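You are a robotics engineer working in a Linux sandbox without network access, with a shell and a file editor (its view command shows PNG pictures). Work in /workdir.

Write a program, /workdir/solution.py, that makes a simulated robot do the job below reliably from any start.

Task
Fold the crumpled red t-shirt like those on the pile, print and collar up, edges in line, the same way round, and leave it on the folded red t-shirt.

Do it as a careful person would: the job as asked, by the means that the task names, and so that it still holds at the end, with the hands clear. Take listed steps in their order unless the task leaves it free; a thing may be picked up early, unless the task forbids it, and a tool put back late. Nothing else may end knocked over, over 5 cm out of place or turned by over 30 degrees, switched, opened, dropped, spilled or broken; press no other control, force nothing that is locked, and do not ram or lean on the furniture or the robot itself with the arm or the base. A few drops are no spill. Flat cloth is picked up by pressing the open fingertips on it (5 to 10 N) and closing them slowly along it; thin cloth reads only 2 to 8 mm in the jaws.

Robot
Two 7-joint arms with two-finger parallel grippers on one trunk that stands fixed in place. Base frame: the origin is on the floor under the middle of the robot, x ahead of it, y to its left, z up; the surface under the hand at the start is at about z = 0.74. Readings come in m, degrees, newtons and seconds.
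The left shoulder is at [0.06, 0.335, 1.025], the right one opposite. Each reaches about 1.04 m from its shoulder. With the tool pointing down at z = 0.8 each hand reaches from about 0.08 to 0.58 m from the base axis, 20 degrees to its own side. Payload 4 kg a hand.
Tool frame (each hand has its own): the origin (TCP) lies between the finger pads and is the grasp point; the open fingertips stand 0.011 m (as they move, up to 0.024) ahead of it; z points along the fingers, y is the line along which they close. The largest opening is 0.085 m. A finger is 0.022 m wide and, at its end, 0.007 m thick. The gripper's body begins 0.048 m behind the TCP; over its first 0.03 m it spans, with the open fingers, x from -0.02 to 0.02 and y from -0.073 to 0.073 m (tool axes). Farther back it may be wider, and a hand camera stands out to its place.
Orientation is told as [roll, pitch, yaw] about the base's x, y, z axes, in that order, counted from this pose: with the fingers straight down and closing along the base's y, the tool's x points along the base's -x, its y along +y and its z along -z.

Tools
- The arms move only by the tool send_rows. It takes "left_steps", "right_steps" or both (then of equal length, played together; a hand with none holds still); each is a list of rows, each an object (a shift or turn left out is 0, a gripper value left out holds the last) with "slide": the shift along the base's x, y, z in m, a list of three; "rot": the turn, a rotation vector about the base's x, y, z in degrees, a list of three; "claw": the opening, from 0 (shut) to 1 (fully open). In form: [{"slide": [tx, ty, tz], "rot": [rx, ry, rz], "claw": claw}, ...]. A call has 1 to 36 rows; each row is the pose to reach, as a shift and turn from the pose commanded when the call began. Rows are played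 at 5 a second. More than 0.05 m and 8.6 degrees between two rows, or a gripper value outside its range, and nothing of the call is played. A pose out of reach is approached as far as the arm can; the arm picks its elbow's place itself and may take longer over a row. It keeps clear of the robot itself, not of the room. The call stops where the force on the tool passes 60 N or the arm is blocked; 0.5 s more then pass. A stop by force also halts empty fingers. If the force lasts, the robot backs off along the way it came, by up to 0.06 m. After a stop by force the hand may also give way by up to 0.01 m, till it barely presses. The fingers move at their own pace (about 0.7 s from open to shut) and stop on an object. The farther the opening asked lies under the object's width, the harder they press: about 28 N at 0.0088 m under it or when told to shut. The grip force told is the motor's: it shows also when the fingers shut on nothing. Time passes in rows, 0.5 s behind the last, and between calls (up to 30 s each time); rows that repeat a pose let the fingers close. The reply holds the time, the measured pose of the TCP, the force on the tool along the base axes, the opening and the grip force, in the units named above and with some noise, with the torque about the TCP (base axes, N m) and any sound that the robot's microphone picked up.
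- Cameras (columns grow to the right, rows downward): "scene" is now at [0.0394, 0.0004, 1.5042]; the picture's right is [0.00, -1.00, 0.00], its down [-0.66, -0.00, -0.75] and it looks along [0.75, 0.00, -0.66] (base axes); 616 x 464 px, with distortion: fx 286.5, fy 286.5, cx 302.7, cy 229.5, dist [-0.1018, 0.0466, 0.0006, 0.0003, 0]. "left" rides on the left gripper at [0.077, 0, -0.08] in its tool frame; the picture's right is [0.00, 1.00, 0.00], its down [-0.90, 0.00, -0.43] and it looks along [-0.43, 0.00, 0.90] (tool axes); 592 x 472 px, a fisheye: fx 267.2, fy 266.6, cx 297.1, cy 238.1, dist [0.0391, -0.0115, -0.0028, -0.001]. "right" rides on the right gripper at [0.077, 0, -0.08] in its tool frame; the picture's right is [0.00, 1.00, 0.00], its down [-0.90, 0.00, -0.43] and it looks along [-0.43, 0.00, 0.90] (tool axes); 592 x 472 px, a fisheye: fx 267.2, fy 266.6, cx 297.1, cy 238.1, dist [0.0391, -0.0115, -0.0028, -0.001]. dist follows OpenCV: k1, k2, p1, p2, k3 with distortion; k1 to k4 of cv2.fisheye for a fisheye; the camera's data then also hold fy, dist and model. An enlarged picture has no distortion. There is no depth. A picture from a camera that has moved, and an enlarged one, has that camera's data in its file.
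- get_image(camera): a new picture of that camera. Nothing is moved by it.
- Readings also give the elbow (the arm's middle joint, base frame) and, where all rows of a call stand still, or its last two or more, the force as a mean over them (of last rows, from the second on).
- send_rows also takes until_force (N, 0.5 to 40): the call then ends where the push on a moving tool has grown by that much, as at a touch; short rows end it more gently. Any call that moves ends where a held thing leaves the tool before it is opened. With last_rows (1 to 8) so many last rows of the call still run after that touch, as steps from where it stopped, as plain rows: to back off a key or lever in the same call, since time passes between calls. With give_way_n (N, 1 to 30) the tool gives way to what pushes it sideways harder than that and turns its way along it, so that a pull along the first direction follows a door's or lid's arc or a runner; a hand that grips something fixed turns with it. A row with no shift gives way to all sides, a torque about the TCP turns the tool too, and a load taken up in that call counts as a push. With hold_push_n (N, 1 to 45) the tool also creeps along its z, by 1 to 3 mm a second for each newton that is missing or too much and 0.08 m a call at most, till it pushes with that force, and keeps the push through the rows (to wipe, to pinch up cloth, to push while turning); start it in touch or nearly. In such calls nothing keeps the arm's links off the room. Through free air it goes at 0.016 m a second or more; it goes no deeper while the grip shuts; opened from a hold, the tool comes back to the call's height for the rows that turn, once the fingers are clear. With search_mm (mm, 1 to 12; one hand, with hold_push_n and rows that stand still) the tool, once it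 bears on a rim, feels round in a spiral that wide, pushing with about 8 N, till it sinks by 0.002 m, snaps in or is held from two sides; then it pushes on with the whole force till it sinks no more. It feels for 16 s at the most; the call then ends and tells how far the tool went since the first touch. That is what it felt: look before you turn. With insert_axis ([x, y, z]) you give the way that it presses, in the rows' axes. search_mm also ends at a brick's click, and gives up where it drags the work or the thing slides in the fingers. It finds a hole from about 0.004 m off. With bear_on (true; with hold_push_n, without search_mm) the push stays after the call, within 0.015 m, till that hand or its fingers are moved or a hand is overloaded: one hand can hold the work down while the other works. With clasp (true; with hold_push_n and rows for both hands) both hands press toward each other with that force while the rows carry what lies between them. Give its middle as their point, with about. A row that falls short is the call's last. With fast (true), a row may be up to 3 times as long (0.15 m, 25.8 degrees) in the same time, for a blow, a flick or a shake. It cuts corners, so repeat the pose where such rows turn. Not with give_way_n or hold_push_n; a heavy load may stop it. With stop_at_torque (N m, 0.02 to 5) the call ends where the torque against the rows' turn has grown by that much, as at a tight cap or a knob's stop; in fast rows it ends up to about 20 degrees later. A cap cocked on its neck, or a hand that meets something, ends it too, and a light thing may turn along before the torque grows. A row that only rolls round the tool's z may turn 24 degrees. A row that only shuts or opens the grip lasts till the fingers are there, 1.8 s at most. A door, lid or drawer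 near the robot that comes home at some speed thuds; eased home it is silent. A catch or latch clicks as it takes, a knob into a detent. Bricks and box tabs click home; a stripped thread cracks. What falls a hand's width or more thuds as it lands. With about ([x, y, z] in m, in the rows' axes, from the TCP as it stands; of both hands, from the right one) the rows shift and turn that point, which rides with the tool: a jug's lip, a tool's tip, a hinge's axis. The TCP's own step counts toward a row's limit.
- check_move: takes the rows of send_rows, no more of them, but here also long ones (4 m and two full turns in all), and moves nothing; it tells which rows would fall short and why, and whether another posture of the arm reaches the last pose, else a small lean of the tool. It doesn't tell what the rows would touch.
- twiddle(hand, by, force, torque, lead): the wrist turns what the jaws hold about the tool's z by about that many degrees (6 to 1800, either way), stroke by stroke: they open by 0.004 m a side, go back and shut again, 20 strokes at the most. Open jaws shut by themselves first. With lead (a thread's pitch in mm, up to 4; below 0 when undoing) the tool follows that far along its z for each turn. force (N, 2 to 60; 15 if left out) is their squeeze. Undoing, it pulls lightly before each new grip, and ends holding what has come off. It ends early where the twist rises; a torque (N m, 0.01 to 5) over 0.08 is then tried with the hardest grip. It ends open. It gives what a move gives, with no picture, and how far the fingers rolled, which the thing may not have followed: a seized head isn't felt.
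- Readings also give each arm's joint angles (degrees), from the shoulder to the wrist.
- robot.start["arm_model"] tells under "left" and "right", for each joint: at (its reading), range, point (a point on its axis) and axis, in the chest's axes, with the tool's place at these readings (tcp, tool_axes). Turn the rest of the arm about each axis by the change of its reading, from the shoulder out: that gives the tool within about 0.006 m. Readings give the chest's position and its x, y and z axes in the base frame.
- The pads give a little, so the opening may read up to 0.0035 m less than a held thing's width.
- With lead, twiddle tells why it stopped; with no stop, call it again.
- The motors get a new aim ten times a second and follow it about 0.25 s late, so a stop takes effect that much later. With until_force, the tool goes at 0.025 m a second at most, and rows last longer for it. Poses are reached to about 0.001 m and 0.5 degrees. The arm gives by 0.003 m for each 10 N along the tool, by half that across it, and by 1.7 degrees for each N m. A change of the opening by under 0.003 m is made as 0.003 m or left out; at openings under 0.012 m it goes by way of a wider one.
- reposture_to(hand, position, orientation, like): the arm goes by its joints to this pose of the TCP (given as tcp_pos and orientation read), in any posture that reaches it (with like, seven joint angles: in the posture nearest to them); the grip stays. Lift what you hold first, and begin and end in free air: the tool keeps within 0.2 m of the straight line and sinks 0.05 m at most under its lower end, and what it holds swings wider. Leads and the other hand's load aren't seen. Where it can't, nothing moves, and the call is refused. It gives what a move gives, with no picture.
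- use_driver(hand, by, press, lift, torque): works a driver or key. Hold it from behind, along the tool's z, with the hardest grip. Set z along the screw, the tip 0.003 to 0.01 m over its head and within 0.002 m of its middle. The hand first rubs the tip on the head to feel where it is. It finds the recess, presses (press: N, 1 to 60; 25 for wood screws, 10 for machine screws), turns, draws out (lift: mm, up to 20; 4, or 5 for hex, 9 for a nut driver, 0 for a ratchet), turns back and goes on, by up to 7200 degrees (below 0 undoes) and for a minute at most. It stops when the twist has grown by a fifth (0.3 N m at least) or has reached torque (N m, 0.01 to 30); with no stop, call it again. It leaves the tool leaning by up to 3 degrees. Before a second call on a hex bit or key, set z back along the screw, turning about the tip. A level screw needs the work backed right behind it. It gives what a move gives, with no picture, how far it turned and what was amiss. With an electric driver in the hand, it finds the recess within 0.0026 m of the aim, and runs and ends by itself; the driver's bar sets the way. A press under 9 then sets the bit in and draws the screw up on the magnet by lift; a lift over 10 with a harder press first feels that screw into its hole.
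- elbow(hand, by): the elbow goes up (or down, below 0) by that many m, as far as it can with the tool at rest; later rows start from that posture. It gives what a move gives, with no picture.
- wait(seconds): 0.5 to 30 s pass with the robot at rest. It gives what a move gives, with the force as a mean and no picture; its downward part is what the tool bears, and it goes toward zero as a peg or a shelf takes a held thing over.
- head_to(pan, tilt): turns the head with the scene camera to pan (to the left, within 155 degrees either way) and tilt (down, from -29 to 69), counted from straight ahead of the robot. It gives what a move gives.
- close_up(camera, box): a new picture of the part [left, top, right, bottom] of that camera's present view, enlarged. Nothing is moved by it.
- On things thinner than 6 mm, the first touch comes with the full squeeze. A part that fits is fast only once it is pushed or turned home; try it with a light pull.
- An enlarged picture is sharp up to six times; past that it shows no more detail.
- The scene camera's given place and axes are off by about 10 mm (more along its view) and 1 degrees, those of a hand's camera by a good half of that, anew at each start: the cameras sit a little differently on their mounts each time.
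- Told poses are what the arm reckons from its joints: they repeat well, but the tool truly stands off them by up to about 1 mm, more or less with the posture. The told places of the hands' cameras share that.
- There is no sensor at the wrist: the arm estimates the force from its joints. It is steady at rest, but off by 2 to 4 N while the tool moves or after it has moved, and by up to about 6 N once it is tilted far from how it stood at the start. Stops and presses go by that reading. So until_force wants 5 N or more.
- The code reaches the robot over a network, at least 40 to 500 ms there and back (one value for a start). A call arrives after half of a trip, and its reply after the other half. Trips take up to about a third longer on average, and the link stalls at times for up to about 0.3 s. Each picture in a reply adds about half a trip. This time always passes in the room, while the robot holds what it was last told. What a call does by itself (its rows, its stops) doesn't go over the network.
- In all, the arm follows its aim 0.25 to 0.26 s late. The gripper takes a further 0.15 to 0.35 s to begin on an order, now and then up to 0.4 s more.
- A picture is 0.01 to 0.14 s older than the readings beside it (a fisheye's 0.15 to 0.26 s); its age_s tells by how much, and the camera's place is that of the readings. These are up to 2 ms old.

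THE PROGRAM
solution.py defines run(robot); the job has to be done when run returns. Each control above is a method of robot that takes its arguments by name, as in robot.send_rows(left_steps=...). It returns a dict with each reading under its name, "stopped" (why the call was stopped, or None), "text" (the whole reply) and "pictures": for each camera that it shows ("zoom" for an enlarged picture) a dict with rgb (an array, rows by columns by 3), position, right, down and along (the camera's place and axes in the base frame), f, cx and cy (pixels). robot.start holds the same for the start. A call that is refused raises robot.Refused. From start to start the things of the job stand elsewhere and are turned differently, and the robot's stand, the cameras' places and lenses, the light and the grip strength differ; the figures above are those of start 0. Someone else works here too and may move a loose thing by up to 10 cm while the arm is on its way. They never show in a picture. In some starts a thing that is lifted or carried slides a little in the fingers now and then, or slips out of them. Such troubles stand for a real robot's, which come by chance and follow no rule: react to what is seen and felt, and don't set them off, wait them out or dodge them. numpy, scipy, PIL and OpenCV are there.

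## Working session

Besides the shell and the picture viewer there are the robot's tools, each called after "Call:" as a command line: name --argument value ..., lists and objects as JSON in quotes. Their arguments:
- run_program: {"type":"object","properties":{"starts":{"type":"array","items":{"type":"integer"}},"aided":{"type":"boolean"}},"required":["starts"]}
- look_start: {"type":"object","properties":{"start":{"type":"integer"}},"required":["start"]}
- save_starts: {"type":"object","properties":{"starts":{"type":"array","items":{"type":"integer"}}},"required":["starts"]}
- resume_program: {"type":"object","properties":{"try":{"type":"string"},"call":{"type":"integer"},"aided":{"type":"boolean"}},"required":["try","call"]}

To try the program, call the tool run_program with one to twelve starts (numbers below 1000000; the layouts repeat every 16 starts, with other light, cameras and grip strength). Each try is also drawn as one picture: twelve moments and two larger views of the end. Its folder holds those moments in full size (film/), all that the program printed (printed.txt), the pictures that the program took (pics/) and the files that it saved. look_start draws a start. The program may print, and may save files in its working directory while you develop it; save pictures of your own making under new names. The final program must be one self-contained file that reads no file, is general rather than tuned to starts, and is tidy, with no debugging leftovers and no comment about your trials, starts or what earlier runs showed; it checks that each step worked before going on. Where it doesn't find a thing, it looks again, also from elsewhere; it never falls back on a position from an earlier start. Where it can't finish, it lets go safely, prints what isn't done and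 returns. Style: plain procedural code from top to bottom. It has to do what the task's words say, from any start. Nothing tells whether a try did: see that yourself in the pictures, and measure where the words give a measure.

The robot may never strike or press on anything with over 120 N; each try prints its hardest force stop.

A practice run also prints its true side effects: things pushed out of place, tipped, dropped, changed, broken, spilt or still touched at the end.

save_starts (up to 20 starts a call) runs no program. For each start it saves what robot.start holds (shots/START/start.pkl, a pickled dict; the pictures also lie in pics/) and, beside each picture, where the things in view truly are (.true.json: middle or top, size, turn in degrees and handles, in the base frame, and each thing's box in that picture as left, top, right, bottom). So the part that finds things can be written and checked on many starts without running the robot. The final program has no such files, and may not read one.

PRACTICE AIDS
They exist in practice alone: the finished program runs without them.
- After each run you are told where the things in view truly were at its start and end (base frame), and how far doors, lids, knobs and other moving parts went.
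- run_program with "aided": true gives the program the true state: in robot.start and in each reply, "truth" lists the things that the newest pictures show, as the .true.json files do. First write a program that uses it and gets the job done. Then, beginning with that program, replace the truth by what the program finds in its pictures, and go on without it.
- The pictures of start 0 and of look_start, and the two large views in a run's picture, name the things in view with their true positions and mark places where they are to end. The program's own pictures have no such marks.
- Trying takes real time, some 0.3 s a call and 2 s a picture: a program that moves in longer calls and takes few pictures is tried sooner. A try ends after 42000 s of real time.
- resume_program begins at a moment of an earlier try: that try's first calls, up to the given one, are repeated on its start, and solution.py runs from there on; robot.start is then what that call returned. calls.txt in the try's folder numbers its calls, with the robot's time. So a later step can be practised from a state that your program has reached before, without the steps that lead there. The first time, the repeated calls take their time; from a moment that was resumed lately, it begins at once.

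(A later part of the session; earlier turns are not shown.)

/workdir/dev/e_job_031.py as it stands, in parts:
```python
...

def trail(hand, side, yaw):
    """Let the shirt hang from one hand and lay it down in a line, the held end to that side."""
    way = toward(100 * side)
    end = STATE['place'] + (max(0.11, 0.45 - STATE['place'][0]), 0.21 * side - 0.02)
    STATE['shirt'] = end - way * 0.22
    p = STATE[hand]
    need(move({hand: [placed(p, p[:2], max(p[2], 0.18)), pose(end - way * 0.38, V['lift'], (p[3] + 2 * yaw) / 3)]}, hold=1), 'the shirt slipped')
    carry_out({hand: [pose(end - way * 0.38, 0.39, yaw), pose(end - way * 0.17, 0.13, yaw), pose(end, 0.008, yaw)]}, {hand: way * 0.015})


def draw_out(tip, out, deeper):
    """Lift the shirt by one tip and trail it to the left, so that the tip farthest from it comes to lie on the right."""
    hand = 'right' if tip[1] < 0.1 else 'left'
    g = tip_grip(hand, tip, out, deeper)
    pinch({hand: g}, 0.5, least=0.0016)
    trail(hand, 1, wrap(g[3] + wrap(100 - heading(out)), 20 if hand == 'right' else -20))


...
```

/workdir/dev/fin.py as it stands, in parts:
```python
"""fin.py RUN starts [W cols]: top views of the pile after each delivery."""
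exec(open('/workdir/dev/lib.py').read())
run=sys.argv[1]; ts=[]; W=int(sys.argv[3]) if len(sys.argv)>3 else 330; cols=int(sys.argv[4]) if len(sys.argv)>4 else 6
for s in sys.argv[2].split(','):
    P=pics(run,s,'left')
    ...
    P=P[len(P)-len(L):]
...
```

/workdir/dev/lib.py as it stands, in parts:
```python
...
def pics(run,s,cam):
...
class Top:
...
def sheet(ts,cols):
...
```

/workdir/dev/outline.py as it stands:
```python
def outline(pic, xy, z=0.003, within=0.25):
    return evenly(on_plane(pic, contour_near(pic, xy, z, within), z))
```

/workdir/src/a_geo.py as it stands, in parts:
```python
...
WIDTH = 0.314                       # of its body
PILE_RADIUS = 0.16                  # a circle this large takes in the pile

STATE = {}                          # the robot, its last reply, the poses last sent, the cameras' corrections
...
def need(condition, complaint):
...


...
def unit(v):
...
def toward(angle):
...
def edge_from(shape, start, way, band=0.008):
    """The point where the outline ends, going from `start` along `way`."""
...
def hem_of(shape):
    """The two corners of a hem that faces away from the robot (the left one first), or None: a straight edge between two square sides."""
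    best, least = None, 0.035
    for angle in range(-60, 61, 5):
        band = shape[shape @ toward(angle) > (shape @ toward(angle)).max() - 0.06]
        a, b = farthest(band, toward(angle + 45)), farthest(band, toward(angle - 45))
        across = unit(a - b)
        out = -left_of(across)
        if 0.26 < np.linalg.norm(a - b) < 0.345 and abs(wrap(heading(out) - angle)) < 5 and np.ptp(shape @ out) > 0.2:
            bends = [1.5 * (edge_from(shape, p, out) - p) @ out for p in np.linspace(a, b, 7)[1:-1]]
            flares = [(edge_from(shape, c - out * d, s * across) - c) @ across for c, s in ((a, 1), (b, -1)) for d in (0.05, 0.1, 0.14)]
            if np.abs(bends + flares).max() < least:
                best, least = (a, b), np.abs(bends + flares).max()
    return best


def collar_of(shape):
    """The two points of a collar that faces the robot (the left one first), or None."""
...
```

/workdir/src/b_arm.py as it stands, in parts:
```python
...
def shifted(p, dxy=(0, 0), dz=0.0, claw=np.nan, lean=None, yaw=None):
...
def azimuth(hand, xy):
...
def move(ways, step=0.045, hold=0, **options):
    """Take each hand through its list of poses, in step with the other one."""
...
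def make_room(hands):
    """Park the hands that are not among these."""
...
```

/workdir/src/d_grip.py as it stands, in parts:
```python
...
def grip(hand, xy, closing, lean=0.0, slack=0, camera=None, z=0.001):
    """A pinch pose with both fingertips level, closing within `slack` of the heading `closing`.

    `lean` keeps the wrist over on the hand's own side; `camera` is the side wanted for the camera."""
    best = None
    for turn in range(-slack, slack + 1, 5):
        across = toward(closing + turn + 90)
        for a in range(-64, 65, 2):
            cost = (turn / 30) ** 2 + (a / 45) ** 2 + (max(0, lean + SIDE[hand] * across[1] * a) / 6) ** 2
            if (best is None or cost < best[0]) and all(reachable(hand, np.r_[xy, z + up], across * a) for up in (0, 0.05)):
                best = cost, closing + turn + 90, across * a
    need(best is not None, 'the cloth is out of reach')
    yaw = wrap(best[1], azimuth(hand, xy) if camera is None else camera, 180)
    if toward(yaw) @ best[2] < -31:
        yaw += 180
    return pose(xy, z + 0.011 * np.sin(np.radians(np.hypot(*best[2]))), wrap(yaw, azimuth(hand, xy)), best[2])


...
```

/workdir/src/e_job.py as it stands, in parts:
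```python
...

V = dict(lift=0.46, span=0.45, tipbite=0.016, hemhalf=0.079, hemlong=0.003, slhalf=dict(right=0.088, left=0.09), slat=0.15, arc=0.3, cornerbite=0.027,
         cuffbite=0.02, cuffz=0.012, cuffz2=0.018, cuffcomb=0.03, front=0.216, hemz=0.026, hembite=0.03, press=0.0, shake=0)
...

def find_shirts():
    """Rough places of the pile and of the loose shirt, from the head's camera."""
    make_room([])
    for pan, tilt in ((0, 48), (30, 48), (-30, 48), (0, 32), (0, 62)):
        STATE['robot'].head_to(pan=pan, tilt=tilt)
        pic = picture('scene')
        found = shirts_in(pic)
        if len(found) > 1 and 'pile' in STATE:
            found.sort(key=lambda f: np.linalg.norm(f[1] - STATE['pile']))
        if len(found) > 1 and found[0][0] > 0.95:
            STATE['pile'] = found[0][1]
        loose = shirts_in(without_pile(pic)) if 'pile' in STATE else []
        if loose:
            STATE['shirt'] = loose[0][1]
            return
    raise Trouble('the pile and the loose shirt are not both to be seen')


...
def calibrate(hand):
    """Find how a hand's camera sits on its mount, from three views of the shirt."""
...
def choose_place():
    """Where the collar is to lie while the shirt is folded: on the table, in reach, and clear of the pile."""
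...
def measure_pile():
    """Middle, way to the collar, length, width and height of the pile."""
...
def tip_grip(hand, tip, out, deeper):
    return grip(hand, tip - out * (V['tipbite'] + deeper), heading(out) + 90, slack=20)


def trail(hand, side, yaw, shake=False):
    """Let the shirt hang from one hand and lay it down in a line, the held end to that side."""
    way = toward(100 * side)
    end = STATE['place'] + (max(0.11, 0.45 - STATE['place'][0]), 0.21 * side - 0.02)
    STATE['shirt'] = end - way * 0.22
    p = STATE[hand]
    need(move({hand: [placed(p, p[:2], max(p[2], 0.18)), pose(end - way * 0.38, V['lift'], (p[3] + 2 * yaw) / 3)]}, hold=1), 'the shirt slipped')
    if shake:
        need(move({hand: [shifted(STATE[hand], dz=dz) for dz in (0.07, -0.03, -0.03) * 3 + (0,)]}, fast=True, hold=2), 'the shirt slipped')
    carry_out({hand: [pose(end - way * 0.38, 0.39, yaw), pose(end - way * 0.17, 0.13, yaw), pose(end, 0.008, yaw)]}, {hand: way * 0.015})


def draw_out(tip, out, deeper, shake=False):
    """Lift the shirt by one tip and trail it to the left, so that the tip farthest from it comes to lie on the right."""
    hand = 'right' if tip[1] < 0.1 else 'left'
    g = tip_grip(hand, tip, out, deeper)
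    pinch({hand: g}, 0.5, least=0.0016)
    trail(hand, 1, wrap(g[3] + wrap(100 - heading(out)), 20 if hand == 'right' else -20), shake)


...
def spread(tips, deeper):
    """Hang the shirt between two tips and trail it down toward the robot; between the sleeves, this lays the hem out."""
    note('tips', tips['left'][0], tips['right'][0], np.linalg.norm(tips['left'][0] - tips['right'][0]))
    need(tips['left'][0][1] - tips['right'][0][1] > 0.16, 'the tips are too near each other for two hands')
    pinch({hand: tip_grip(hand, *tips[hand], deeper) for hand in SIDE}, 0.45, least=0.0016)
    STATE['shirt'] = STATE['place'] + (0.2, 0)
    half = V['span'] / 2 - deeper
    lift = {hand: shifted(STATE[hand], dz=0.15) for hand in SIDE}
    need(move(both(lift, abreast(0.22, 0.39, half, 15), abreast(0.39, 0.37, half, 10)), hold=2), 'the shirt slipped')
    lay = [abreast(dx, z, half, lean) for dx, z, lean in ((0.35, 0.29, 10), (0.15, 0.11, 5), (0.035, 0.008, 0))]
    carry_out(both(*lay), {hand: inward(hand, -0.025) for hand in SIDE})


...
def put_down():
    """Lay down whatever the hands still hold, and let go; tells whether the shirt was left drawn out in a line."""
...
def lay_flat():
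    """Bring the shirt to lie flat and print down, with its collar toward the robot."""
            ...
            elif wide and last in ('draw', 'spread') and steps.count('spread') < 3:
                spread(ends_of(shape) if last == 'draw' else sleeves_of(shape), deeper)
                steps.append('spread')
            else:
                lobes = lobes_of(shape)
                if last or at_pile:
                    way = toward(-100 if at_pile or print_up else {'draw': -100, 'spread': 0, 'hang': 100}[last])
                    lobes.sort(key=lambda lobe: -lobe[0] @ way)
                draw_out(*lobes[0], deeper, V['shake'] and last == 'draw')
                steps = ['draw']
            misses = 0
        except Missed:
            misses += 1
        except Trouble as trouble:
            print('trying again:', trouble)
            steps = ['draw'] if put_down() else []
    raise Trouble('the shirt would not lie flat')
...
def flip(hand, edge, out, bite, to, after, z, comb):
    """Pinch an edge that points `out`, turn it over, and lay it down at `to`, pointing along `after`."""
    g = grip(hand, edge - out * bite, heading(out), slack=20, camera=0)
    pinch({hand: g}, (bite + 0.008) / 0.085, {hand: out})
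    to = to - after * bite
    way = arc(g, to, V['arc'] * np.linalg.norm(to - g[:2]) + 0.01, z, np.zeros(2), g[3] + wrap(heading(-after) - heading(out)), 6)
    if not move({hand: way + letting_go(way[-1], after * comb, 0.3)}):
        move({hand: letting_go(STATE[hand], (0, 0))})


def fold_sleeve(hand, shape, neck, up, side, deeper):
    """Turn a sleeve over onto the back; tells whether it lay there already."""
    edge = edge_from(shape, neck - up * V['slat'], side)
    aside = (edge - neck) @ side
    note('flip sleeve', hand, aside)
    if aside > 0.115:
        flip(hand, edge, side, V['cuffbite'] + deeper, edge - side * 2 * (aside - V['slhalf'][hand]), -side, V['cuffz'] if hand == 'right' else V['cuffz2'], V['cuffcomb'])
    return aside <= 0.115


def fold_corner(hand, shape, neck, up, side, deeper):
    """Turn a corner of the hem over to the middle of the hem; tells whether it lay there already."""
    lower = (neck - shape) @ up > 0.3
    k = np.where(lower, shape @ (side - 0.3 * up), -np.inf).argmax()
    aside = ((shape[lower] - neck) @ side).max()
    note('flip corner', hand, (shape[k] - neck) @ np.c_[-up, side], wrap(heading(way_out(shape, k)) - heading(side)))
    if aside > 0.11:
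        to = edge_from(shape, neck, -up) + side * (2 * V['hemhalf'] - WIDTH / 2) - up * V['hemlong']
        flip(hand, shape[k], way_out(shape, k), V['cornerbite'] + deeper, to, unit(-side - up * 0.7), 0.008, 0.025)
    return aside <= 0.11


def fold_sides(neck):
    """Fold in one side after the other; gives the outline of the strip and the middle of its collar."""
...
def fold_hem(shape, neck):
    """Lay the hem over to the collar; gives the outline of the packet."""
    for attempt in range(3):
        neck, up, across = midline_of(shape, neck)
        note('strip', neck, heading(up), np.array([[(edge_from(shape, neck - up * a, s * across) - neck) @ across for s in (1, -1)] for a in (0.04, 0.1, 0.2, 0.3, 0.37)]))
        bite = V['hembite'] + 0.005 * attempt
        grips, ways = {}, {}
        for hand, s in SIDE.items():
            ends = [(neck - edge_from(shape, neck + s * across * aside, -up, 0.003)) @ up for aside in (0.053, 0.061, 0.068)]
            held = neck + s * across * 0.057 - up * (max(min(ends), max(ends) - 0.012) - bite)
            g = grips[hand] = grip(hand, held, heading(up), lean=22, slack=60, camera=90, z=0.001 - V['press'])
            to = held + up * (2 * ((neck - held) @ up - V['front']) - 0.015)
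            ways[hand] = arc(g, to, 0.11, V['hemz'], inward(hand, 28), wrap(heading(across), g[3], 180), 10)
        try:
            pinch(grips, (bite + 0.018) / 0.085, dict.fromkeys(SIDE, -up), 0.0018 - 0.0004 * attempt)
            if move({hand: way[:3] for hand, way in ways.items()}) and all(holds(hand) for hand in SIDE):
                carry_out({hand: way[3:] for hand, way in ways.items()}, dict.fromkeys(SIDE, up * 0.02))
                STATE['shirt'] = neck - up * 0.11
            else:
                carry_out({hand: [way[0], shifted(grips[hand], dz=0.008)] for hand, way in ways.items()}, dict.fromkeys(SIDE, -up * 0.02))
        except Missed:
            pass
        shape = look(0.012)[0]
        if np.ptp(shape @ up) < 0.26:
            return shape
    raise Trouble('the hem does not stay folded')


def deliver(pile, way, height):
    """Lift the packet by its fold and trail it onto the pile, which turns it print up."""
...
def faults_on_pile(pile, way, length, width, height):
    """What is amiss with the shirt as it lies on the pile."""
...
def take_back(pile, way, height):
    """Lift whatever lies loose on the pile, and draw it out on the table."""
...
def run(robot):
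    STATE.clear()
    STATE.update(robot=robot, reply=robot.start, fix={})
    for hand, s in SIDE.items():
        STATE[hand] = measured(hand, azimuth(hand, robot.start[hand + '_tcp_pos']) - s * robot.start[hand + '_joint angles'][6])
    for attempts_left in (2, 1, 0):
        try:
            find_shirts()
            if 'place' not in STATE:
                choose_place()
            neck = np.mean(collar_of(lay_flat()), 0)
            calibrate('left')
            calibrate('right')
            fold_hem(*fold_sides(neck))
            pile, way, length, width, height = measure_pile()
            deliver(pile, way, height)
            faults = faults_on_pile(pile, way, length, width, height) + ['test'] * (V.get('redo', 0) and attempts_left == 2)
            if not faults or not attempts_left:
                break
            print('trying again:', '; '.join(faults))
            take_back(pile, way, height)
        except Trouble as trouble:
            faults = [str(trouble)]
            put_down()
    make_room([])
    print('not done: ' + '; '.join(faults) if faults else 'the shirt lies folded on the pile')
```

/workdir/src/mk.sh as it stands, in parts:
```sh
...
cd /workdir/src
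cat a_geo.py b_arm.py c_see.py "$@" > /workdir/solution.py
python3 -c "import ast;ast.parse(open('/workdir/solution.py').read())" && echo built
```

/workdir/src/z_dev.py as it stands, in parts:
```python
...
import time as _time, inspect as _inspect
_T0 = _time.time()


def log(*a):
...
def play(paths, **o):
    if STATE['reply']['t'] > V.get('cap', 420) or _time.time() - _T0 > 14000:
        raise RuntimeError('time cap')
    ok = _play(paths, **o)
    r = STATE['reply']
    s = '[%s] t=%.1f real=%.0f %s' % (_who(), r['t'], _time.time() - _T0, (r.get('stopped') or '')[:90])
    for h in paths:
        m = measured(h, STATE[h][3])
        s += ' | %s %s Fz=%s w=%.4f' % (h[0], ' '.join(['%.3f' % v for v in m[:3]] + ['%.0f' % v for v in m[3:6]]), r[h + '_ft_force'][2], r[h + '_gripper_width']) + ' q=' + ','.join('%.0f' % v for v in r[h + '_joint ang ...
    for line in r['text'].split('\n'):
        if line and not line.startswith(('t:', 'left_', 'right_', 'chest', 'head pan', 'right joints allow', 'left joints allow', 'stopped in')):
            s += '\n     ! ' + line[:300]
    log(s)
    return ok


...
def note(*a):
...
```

View /tmp/m.png

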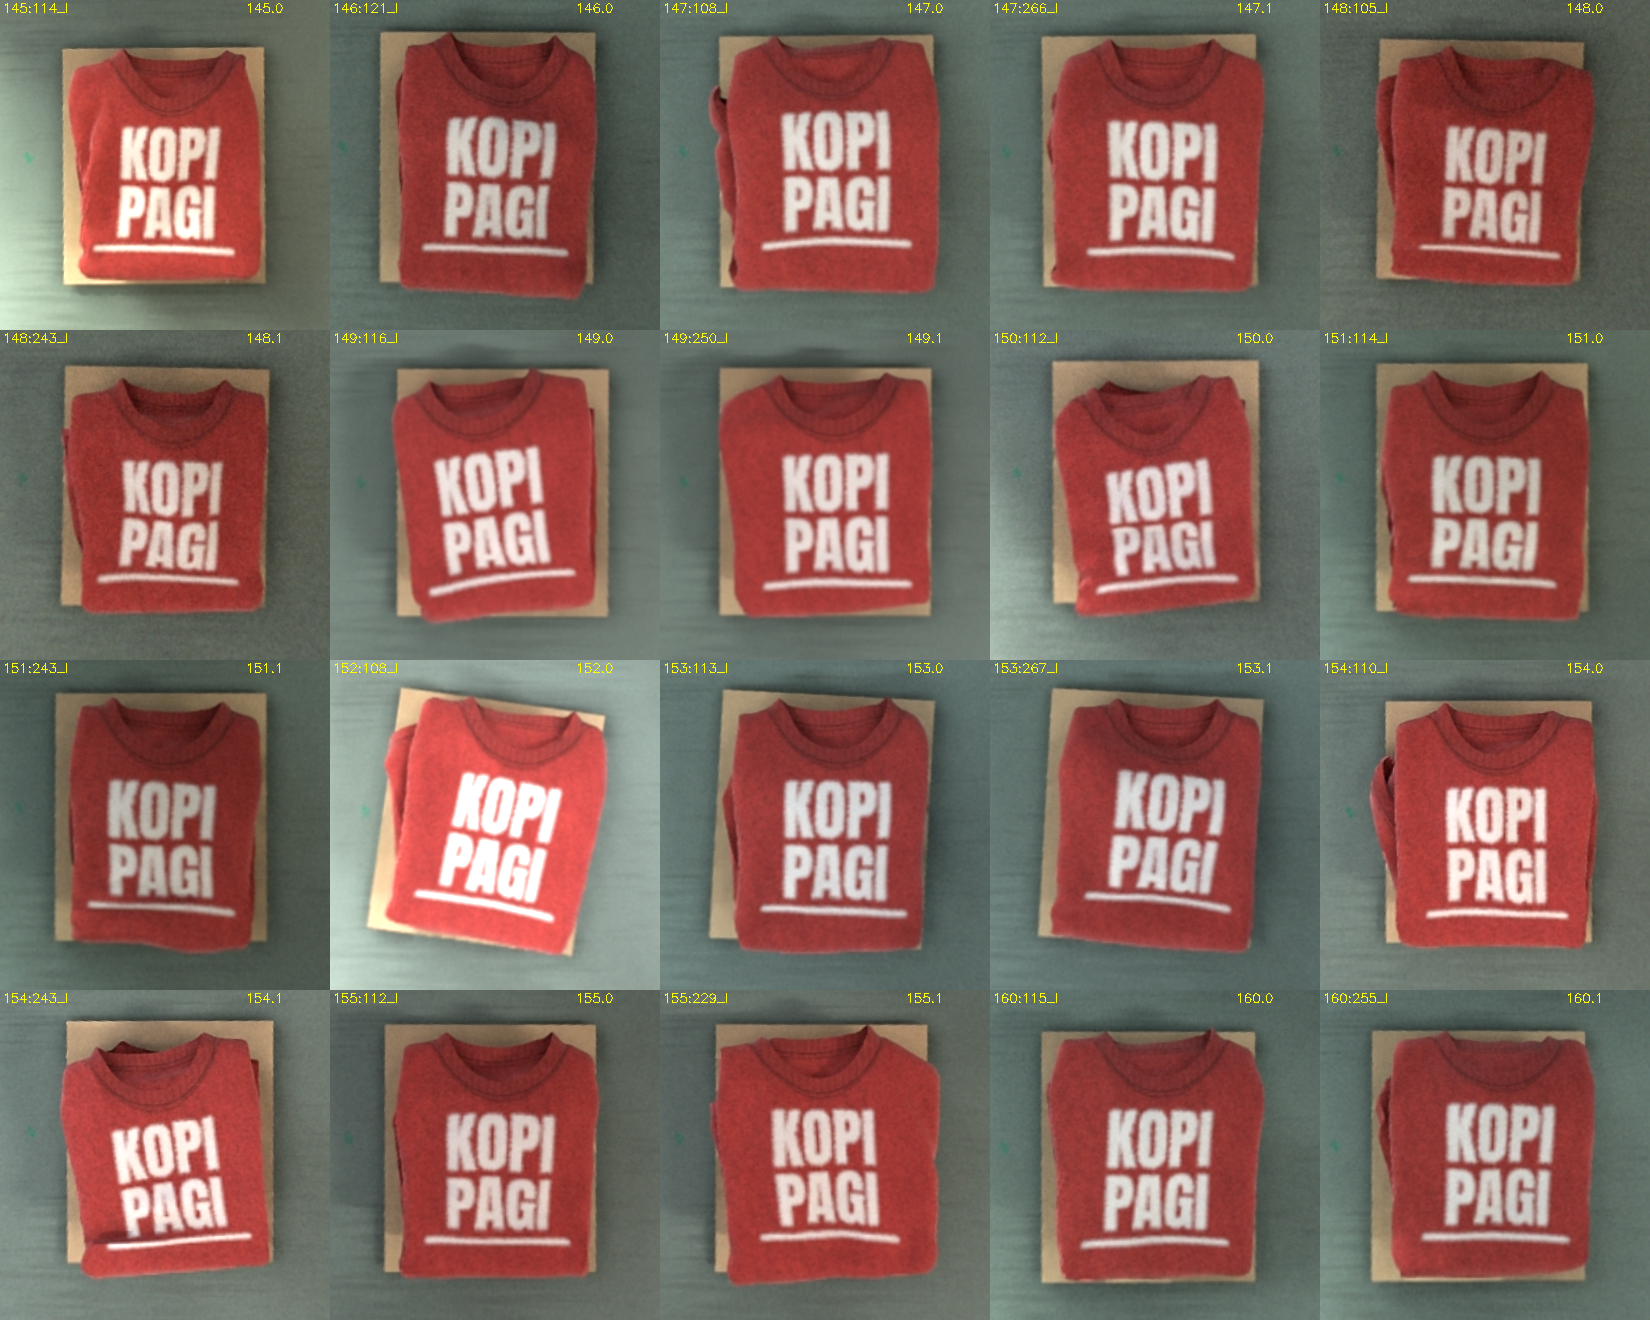

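```bash
cd /workdir/dev; cat > stg.py <<'P'
"""stg.py RUN starts size W cols key:n[,key:n]: n-th right picture whose log tag has key (before the first delivery unless all)."""
exec(open('/workdir/dev/lib.py').read())
run,size,W,cols=sys.argv[1],float(sys.argv[3]),int(sys.argv[4]),int(sys.argv[5]); ts=[]
for s in sys.argv[2].split(','):
    s,_,att=s.partition('.'); att=int(att or 0)
    P=pics(run,s,'right'); L=[];a=0;prev=False
    for l in open(f'/workdir/runs/{run}_start{s}/log.txt'):
        if l.startswith('NOTE final'): a+=1
        if l.startswith('   pic') and ' right t=' in l: L.append((a,l))
    P=P[len(P)-len(L):]
    for item in sys.argv[6].split(','):
        key,n=item.split(':'); idx=[i for i,(a,l) in enumerate(L) if a==att and key in l]
        try: p=P[idx[int(n)]]
        except IndexError: ts.append(np.zeros((W,W,3),np.uint8)); continue
        try: sh=outline(p,p['position'][:2]-[0.05,0],0.008,0.35); c=(sh.max(0)+sh.min(0))/2
        except Trouble: c=p['position'][:2]
        ts.append(Top(p,c,size,W,0.008))
sheet(ts,cols)
P
python3 stg.py 032 147,148,152,154,151 0.5 390 4 fold_sides:-2,fold_sides:-1,fold_hem:-1,deliver:-1 ; grep -h "NOTE strip" ../runs/032_start{147,148,152,154,151}/log.txt | cut -c1-200
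```

```text
NOTE strip [0.363, -0.111] -177.603 [[0.091, -0.087], [0.087, -0.09], [0.081, -0.096], [0.089, -0.094], [0.092, -0.089]]
NOTE strip [0.382, -0.107] 178.548 [[0.09, -0.089], [0.089, -0.09], [0.083, -0.09], [0.078, -0.084], [0.079, -0.071]]
NOTE strip [0.358, -0.087] -176.672 [[0.086, -0.086], [0.087, -0.087], [0.088, -0.086], [0.09, -0.092], [0.094, -0.092]]
NOTE strip [0.38, -0.088] 179.385 [[0.083, -0.082], [0.083, -0.085], [0.083, -0.087], [0.084, -0.086], [0.085, -0.082]]
NOTE strip [0.419, -0.123] -174.156 [[0.085, -0.084], [0.083, -0.084], [0.08, -0.086], [0.084, -0.086], [0.086, -0.085]]
NOTE strip [0.421, -0.099] -173.096 [[0.085, -0.084], [0.085, -0.085], [0.084, -0.088], [0.089, -0.091], [0.094, -0.092]]
NOTE strip [0.388, -0.045] 176.705 [[0.089, -0.086], [0.086, -0.088], [0.084, -0.088], [0.08, -0.082], [0.08, -0.075]]
NOTE strip [0.373, -0.073] 179.897 [[0.087, -0.086], [0.084, -0.085], [0.083, -0.086], [0.082, -0.083], [0.082, -0.08]]
NOTE strip [0.376, -0.056] 176.294 [[0.081, -0.078], [0.08, -0.083], [0.078, -0.085], [0.076, -0.082], [0.078, -0.074]]
```

View /tmp/m.png

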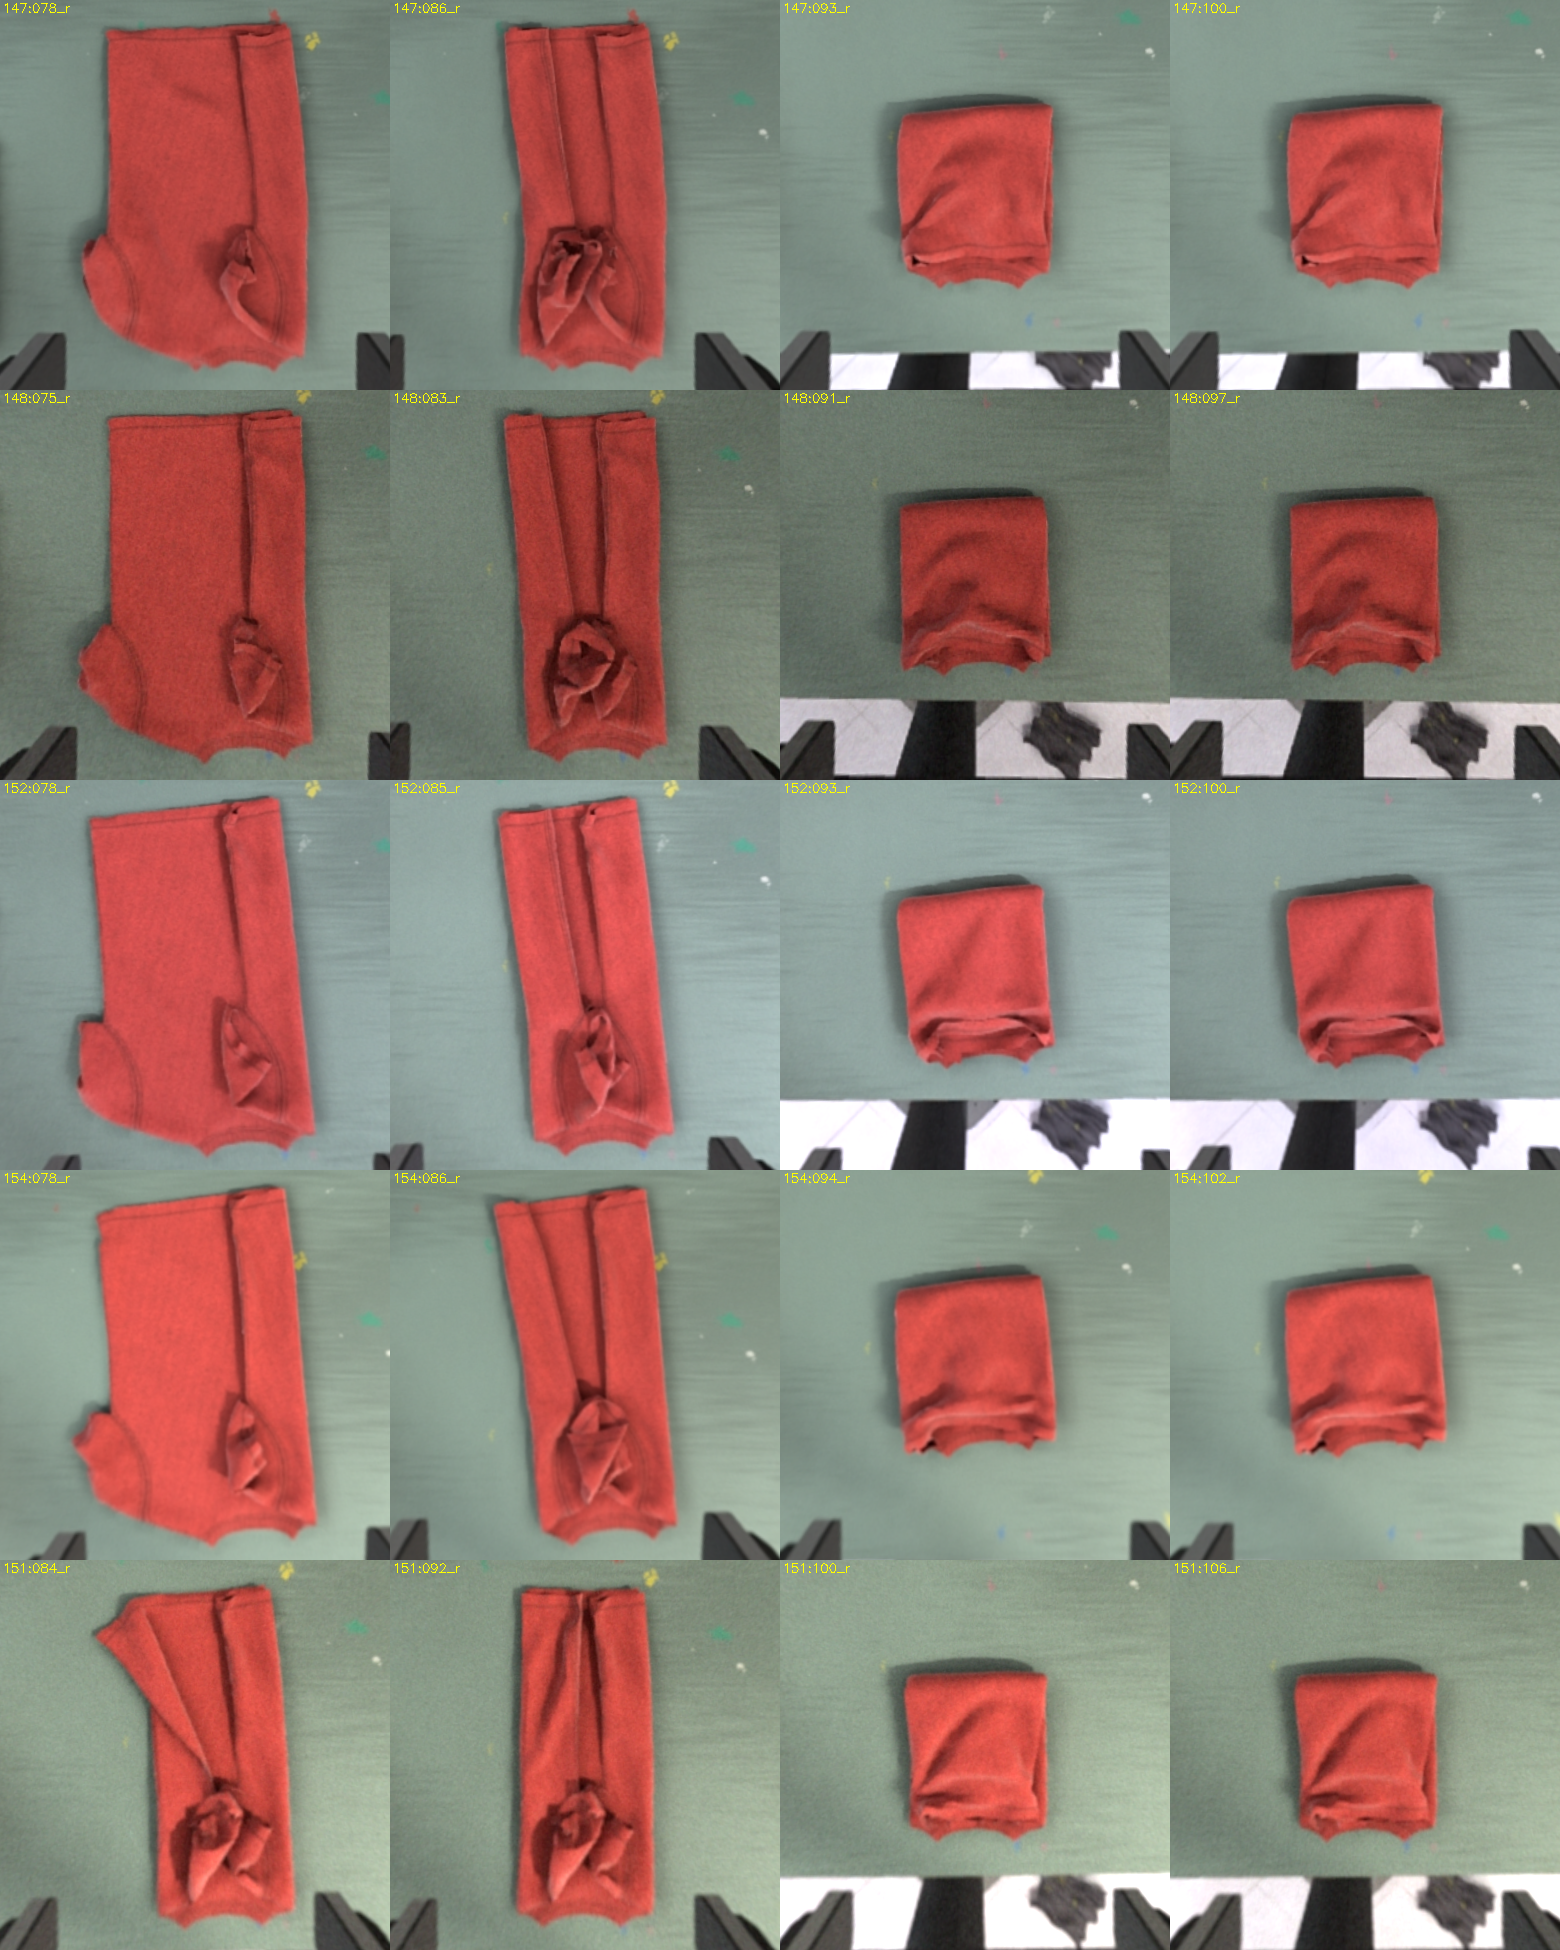

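```bash
cd /workdir/dev; python3 stg.py 032 147,148,152,154 0.3 420 4 deliver:-1; cp /tmp/m.png /tmp/a.png; python3 fin.py 032 147,148,152,154 420 7; python3 - <<'P'
import cv2,numpy as np
a=cv2.imread('/tmp/a.png'); b=cv2.imread('/tmp/m.png')
b=np.hstack([b[:,i*420:(i+1)*420] for i in (0,2,4,5)])
cv2.imwrite('/tmp/m.png',np.vstack([a,b]))
P
for s in 147 148 152 154 151 145; do grep -A8 "NOTE strip" ../runs/032_start$s/log.txt | grep "pinch<pinch<fold_hem" | sed -n 2p | sed 's/q=[-0-9,]*//g' | cut -c25-200;  grep -A4 "NOTE packet" ../runs/032_start$s/log.txt | grep "packet\|pinch" | sed -n '1p;3p' | sed 's/q=[-0-9,]*//g' | cut -c1-200; done
```

```text
=154.9 real=2008  | l 0.758 -0.038 0.009 102 7 -30 Fz=2.3 w=0.0025  | r 0.762 -0.151 0.008 87 1 24 Fz=6.0 w=0.0053 
NOTE packet [0.474, -0.105] -179.576 0.904 0.221 0.188
[pinch<pinch<deliver] t=183.1 real=2524  | l 0.566 -0.043 0.010 90 0 -12 Fz=6.7 w=0.0076  | r 0.575 -0.165 0.012 90 0 28 Fz=9.3 w=0.0067 
=150.2 real=2016  | l 0.760 -0.007 0.009 103 6 -25 Fz=2.8 w=0.0040  | r 0.764 -0.121 0.007 83 3 22 Fz=-1.0 w=0.0036 
NOTE packet [0.466, -0.077] -178.102 0.924 0.215 0.182
[pinch<pinch<deliver] t=179.7 real=2567  | l 0.557 -0.013 0.010 92 0 -12 Fz=6.2 w=0.0071  | r 0.565 -0.134 0.011 92 -1 28 Fz=6.2 w=0.0071 
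=157.5 real=2072  | l 0.812 -0.026 0.010 -69 14 -36 Fz=5.8 w=0.0041  | r 0.824 -0.139 0.010 71 12 34 Fz=5.2 w=0.0035 
NOTE packet [0.528, -0.11] -176.024 0.917 0.211 0.178
[pinch<pinch<deliver] t=185.1 real=2603  | l 0.616 -0.042 0.009 94 1 -12 Fz=6.1 w=0.0081  | r 0.628 -0.163 0.012 94 -2 28 Fz=6.8 w=0.0081 
=151.1 real=2047  | l 0.814 0.006 0.012 -68 14 -34 Fz=1.4 w=0.0041  | r 0.831 -0.107 0.010 67 14 33 Fz=1.0 w=0.0036 
NOTE packet [0.529, -0.084] -174.263 0.928 0.212 0.189
[pinch<pinch<deliver] t=183.8 real=2668  | l 0.614 -0.014 0.010 96 1 -12 Fz=4.3 w=0.0077  | r 0.628 -0.134 0.012 96 -3 28 Fz=3.5 w=0.0072 
=160.0 real=2102  | l 0.772 -0.017 0.009 105 8 -29 Fz=-0.8 w=0.0036  | r 0.774 -0.131 0.007 80 4 22 Fz=0.4 w=0.0036 
NOTE packet [0.481, -0.069] 179.601 0.898 0.21 0.179
[pinch<pinch<deliver] t=185.0 real=2447  | l 0.571 -0.009 0.009 90 -0 -12 Fz=4.0 w=0.0075  | r 0.573 -0.131 0.011 90 0 28 Fz=6.3 w=0.0075 
=174.7 real=2331  | l 0.775 -0.089 0.010 -76 10 -39 Fz=3.0 w=0.0032  | r 0.771 -0.203 0.008 84 3 24 Fz=0.6 w=0.0037 
NOTE packet [0.476, -0.135] 178.528 0.905 0.209 0.186
[pinch<pinch<deliver] t=203.2 real=2693  | l 0.573 -0.077 0.010 88 -0 -12 Fz=5.3 w=0.0069  | r 0.566 -0.199 0.011 89 1 28 Fz=7.6 w=0.0069 
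```

View /tmp/m.png

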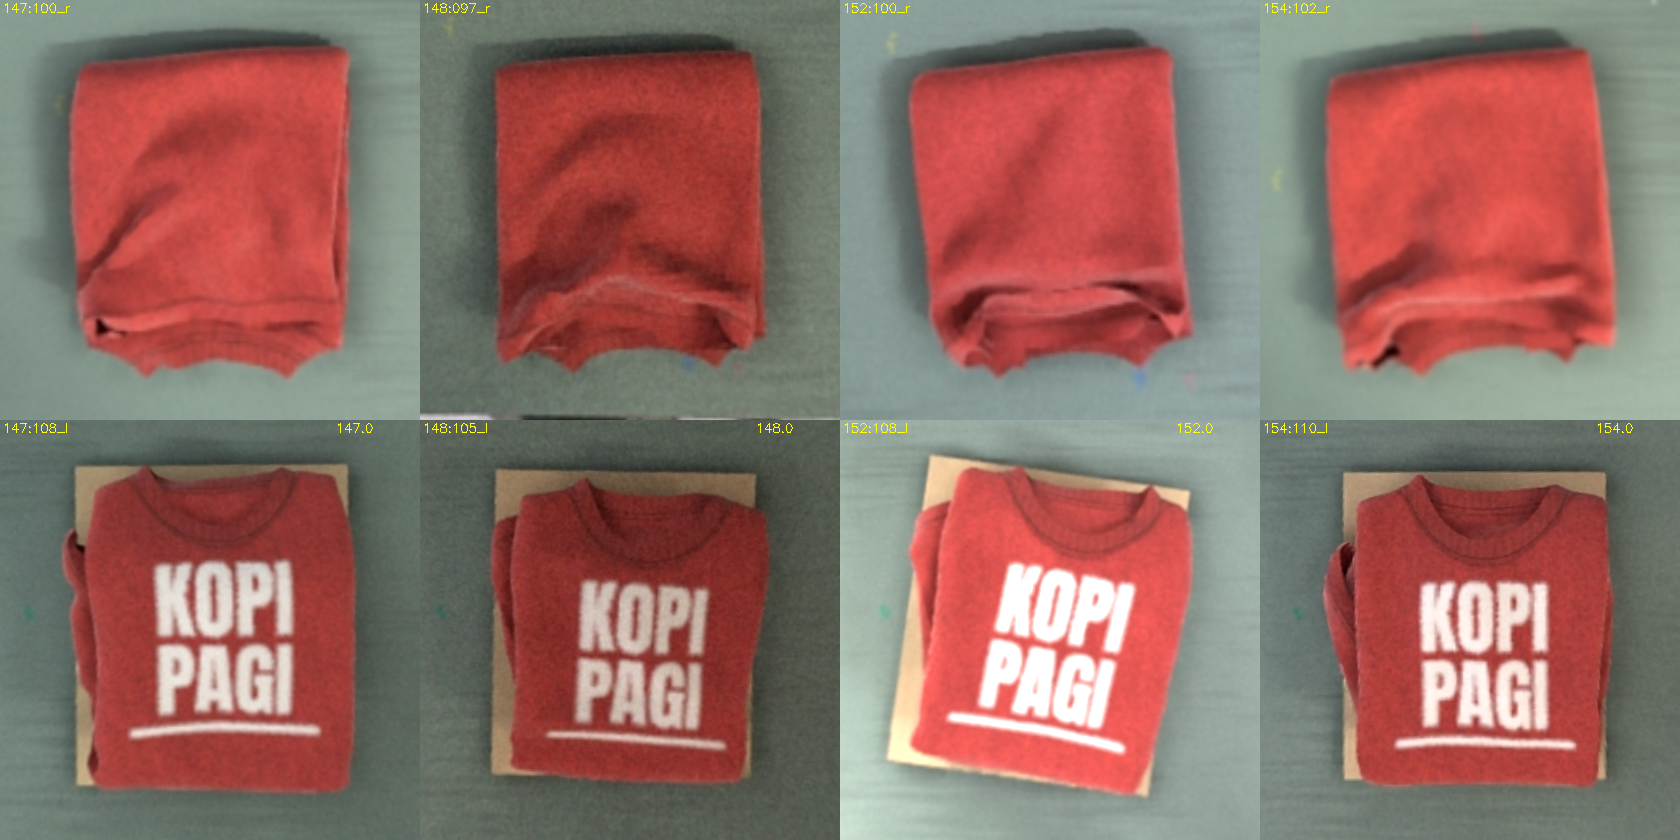

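```bash
cd /workdir/runs; for s in 145 146 148 150 151 154 160 147 149 152 153 155; do echo $s $(grep -c press 032_start$s/log.txt) $(grep "pinch<pinch<fold_hem" 032_start$s/log.txt | grep -o "Fz=[-0-9.]* w=0.00[0-9]*" | tr '\n' ' '); done; grep -h "pinch<pinch<hang" 032_start*/log.txt | grep -o " [lr] [-0-9. ]*Fz=[-0-9.]* w=0.00[0-9]*" | awk '{print $1,$5,$9}' | sort -k2 -n | tr '\n' ';' | cut -c1-1500
```

```text
145 0 Fz=3.0 w=0.0032 Fz=0.6 w=0.0037 Fz=2.9 w=0.0016 Fz=-0.3 w=0.0028 Fz=4.4 w=0.0023 Fz=0.6 w=0.0044
146 0 Fz=0.4 w=0.0040 Fz=1.2 w=0.0032 Fz=0.6 w=0.0032 Fz=-1.1 w=0.0040
148 0 Fz=2.8 w=0.0040 Fz=-1.0 w=0.0036 Fz=5.0 w=0.0027 Fz=0.1 w=0.0040
150 0 Fz=3.2 w=0.0036 Fz=-0.1 w=0.0044
151 0 Fz=-0.8 w=0.0036 Fz=0.4 w=0.0036 Fz=-0.3 w=0.0036 Fz=-2.3 w=0.0039
154 0 Fz=1.4 w=0.0041 Fz=1.0 w=0.0036 Fz=1.7 w=0.0036 Fz=1.1 w=0.0019
160 0 Fz=3.4 w=0.0040 Fz=1.5 w=0.0040 Fz=3.6 w=0.0040 Fz=4.3 w=0.0029
147 1 Fz=2.3 w=0.0025 Fz=6.0 w=0.0053 Fz=2.5 w=0.0036 Fz=3.1 w=0.0025
149 1 Fz=3.9 w=0.0032 Fz=2.4 w=0.0028 Fz=2.8 w=0.0037 Fz=2.5 w=0.0021
152 1 Fz=5.8 w=0.0041 Fz=5.2 w=0.0035
153 1 Fz=2.2 w=0.0022 Fz=3.0 w=0.0041 Fz=1.7 w=0.0037 Fz=2.0 w=0.0022
155 1 Fz=2.6 w=0.0032 Fz=1.1 w=0.0032 Fz=3.4 w=0.0044 Fz=1.6 w=0.0044
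l -218 w=0.0036;l 60 w=0.0032;r 60 w=0.0028;r 73 w=0.0024;l 78 w=0.0028;l 78 w=0.0029;r 78 w=0.0023;r 81 w=0.0052;r 83 w=0.0040;l 84 w=0.0036;r 84 w=0.0040;l 85 w=0.0032;r 85 w=0.0031;r 85 w=0.0055;l 86 w=0.0022;r 86 w=0.0022;l 87 w=0.0023;l 87 w=0.0029;r 87 w=0.0027;l 88 w=0.0021;l 88 w=0.0031;r 88 w=0.0023;r 88 w=0.0024;r 88 w=0.0029;l 90 w=0.0021;l 90 w=0.0024;r 90 w=0.0024;r 90 w=0.0029;r 90 w=0.0036;l 91 w=0.0036;l 91 w=0.0060;r 91 w=0.0032;r 91 w=0.0032;l 92 w=0.0028;l 92 w=0.0032;r 92 w=0.0023;r 92 w=0.0035;l 93 w=0.0025;l 93 w=0.0032;r 93 w=0.0023;r 93 w=0.0031;l 94 w=0.0022;l 94 w=0.0023;l 94 w=0.0024;l 94 w=0.0029;r 94 w=0.0022;r 94 w=0.0027;r 94 w=0.0029;r 94 w=0.0029;l 95 w=0.0032;l 95 w=0.0035;r 95 w=0.0032;l 96 w=0.0022;l 96 w=0.0032;l 96 w=0.0036;r 96 w=0.0028;r 96 w=0.0030;l 97 w=0.0029;r 97 w=0.0029;l 98 w=0.0024;l 99 w=0.0023;r 99 w=0.0028;l 103 w=0.0040;l 104 w=0.0020;r 104 w=0.0041;r 141 w=0.0029;
```

```bash
cd /workdir/src; cp e_job.py ../dev/e_job_032.py; cp d_grip.py ../dev/d_grip_032.py; python3 - <<'P'
import re
def sub(s,a,b,n=1):
    assert s.count(a)>=1,(a,s.count(a))
    return s.replace(a,b)
s=open('e_job.py').read()
i=s.index("V = dict("); j=s.index("def find_shirts")
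s=s[:i]+s[j:]
s=sub(s,"(V['tipbite'] + deeper)","(0.016 + deeper)")
s=sub(s,"def trail(hand, side, yaw, shake=False):","def trail(hand, side, yaw):")
s=sub(s,"V['lift']","0.46")
s=sub(s,"""    if shake:
        need(move({hand: [shifted(STATE[hand], dz=dz) for dz in (0.07, -0.03, -0.03) * 3 + (0,)]}, fast=True, hold=2), 'the shirt slipped')
""","")
s=sub(s,"def draw_out(tip, out, deeper, shake=False):","def draw_out(tip, out, deeper):")
s=sub(s,"else -20), shake)","else -20))")
s=sub(s,"V['span'] / 2 - deeper","SPAN / 2 - deeper")
s=sub(s,"draw_out(*lobes[0], deeper, V['shake'] and last == 'draw')","draw_out(*lobes[0], deeper)")
s=sub(s,"V['arc']","0.3")
s=sub(s,"V['slat']","SLEEVE_AT")
s=sub(s,"""        flip(hand, edge, side, V['cuffbite'] + deeper, edge - side * 2 * (aside - V['slhalf'][hand]), -side, V['cuffz'] if hand == 'right' else V['cuffz2'], V['cuffcomb'])
""","""        flip(hand, edge, side, 0.02 + deeper, edge - side * 2 * (aside - FOLD_AT_SLEEVE), -side, 0.012 if hand == 'right' else 0.018, 0.03)
""")
s=sub(s,"side * (2 * V['hemhalf'] - WIDTH / 2) - up * V['hemlong']","side * (2 * FOLD_AT_HEM - WIDTH / 2) - up * 0.003")
s=sub(s,"V['cornerbite']","0.027")
s=sub(s,"        bite = V['hembite'] + 0.005 * attempt\n","""        top, foot = ((edge_from(shape, neck - up * d, across) - neck) @ across for d in (0.07, 0.36))
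        aim = unit(up * 0.39 - across * max(0, foot - top + 0.004))     # keeps the left edge of a flared hem within the shoulder's
        note('aim', top, foot, max(0, foot - top + 0.004))
        bite = 0.03 + 0.005 * attempt
""")
s=sub(s,", z=0.001 - V['press'])",")")
s=sub(s,"to = held + up * (2 * ((neck - held) @ up - V['front']) - 0.015)","to = held + aim * (2 * ((neck - held) @ aim - FOLD_ACROSS) - 0.015)")
s=sub(s,"V['hemz']","0.026")
i=s.index("    for attempts_left in (2, 1, 0):"); j=s.index("    make_room([])\n    print('not done")
s=s[:i]+'''    on_pile = False
    for attempts_left in (2, 1, 0):
        try:
            if on_pile:
                take_back(pile, way, height)
                on_pile = False
            find_shirts()
            if 'place' not in STATE:
                choose_place()
            neck = np.mean(collar_of(lay_flat()), 0)
            calibrate('left')
            calibrate('right')
            fold_hem(*fold_sides(neck))
            pile, way, length, width, height = measure_pile()
            on_pile = True
            deliver(pile, way, height)
            faults = faults_on_pile(pile, way, length, width, height)
        except Trouble as trouble:
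            faults = [str(trouble)]
            put_down()
        if not faults:
            break
        if attempts_left:
            print('trying again:', '; '.join(faults))
'''+s[j:]
assert 'V[' not in s and 'V.get' not in s
open('e_job.py','w').write(s)
s=open('a_geo.py').read()
s=sub(s,"PILE_RADIUS = 0.16 ","""SPAN = 0.45                         # between the hands that hold it by the tips of its sleeves
SLEEVE_AT = 0.15                    # from the collar down to the middle of the cuffs
FOLD_AT_SLEEVE = 0.089              # from the shirt's middle line to the side folds
FOLD_AT_HEM = 0.079                 # the same at the hem, which goes underneath and must not show
FOLD_ACROSS = 0.216                 # from the collar to the last fold
PILE_RADIUS = 0.16 """)
s=sub(s,"np.ptp(shape @ out) > 0.2:","np.ptp(shape @ out) > 0.23:")
open('a_geo.py','w').write(s)
s=open('d_grip.py').read()
s=sub(s,"    if toward(yaw) @ best[2] < -31:\n","    if toward(yaw) @ best[2] < -31 or abs(yaw - azimuth(hand, xy)) > 165:\n")
open('d_grip.py','w').write(s)
s=open('z_dev.py').read()
s=sub(s,"_T0 = _time.time()\n","_T0 = _time.time()\nV = {}\n")
s=sub(s,"V.get('cap', 420)","V.get('cap', 700)")
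open('z_dev.py','w').write(s)
P
cat > clean.sh <<'P'
#!/bin/bash
cd /workdir/src
cat a_geo.py b_arm.py c_see.py d_grip.py e_job.py | grep -v '^ *note(' > /workdir/solution.py
python3 -c "import ast;ast.parse(open('/workdir/solution.py').read())" && echo built clean
P
chmod +x clean.sh; ./mk.sh d_grip.py e_job.py z_dev.py; cd ../dev; python3 t10.py 0 5 8 12 2>&1 | tail; grep aim /tmp/mk/log0.txt; python3 -m pyflakes ../solution.py 2>&1 | head
```

```text
built
  t 162 calls 63
start 5
the shirt lies folded on the pile
  t 159 calls 63
start 8
the shirt lies folded on the pile
  t 160 calls 63
start 12
the shirt lies folded on the pile
  t 160 calls 63
NOTE aim 0.084 0.077 0
python3.13: No module named pyflakes
```

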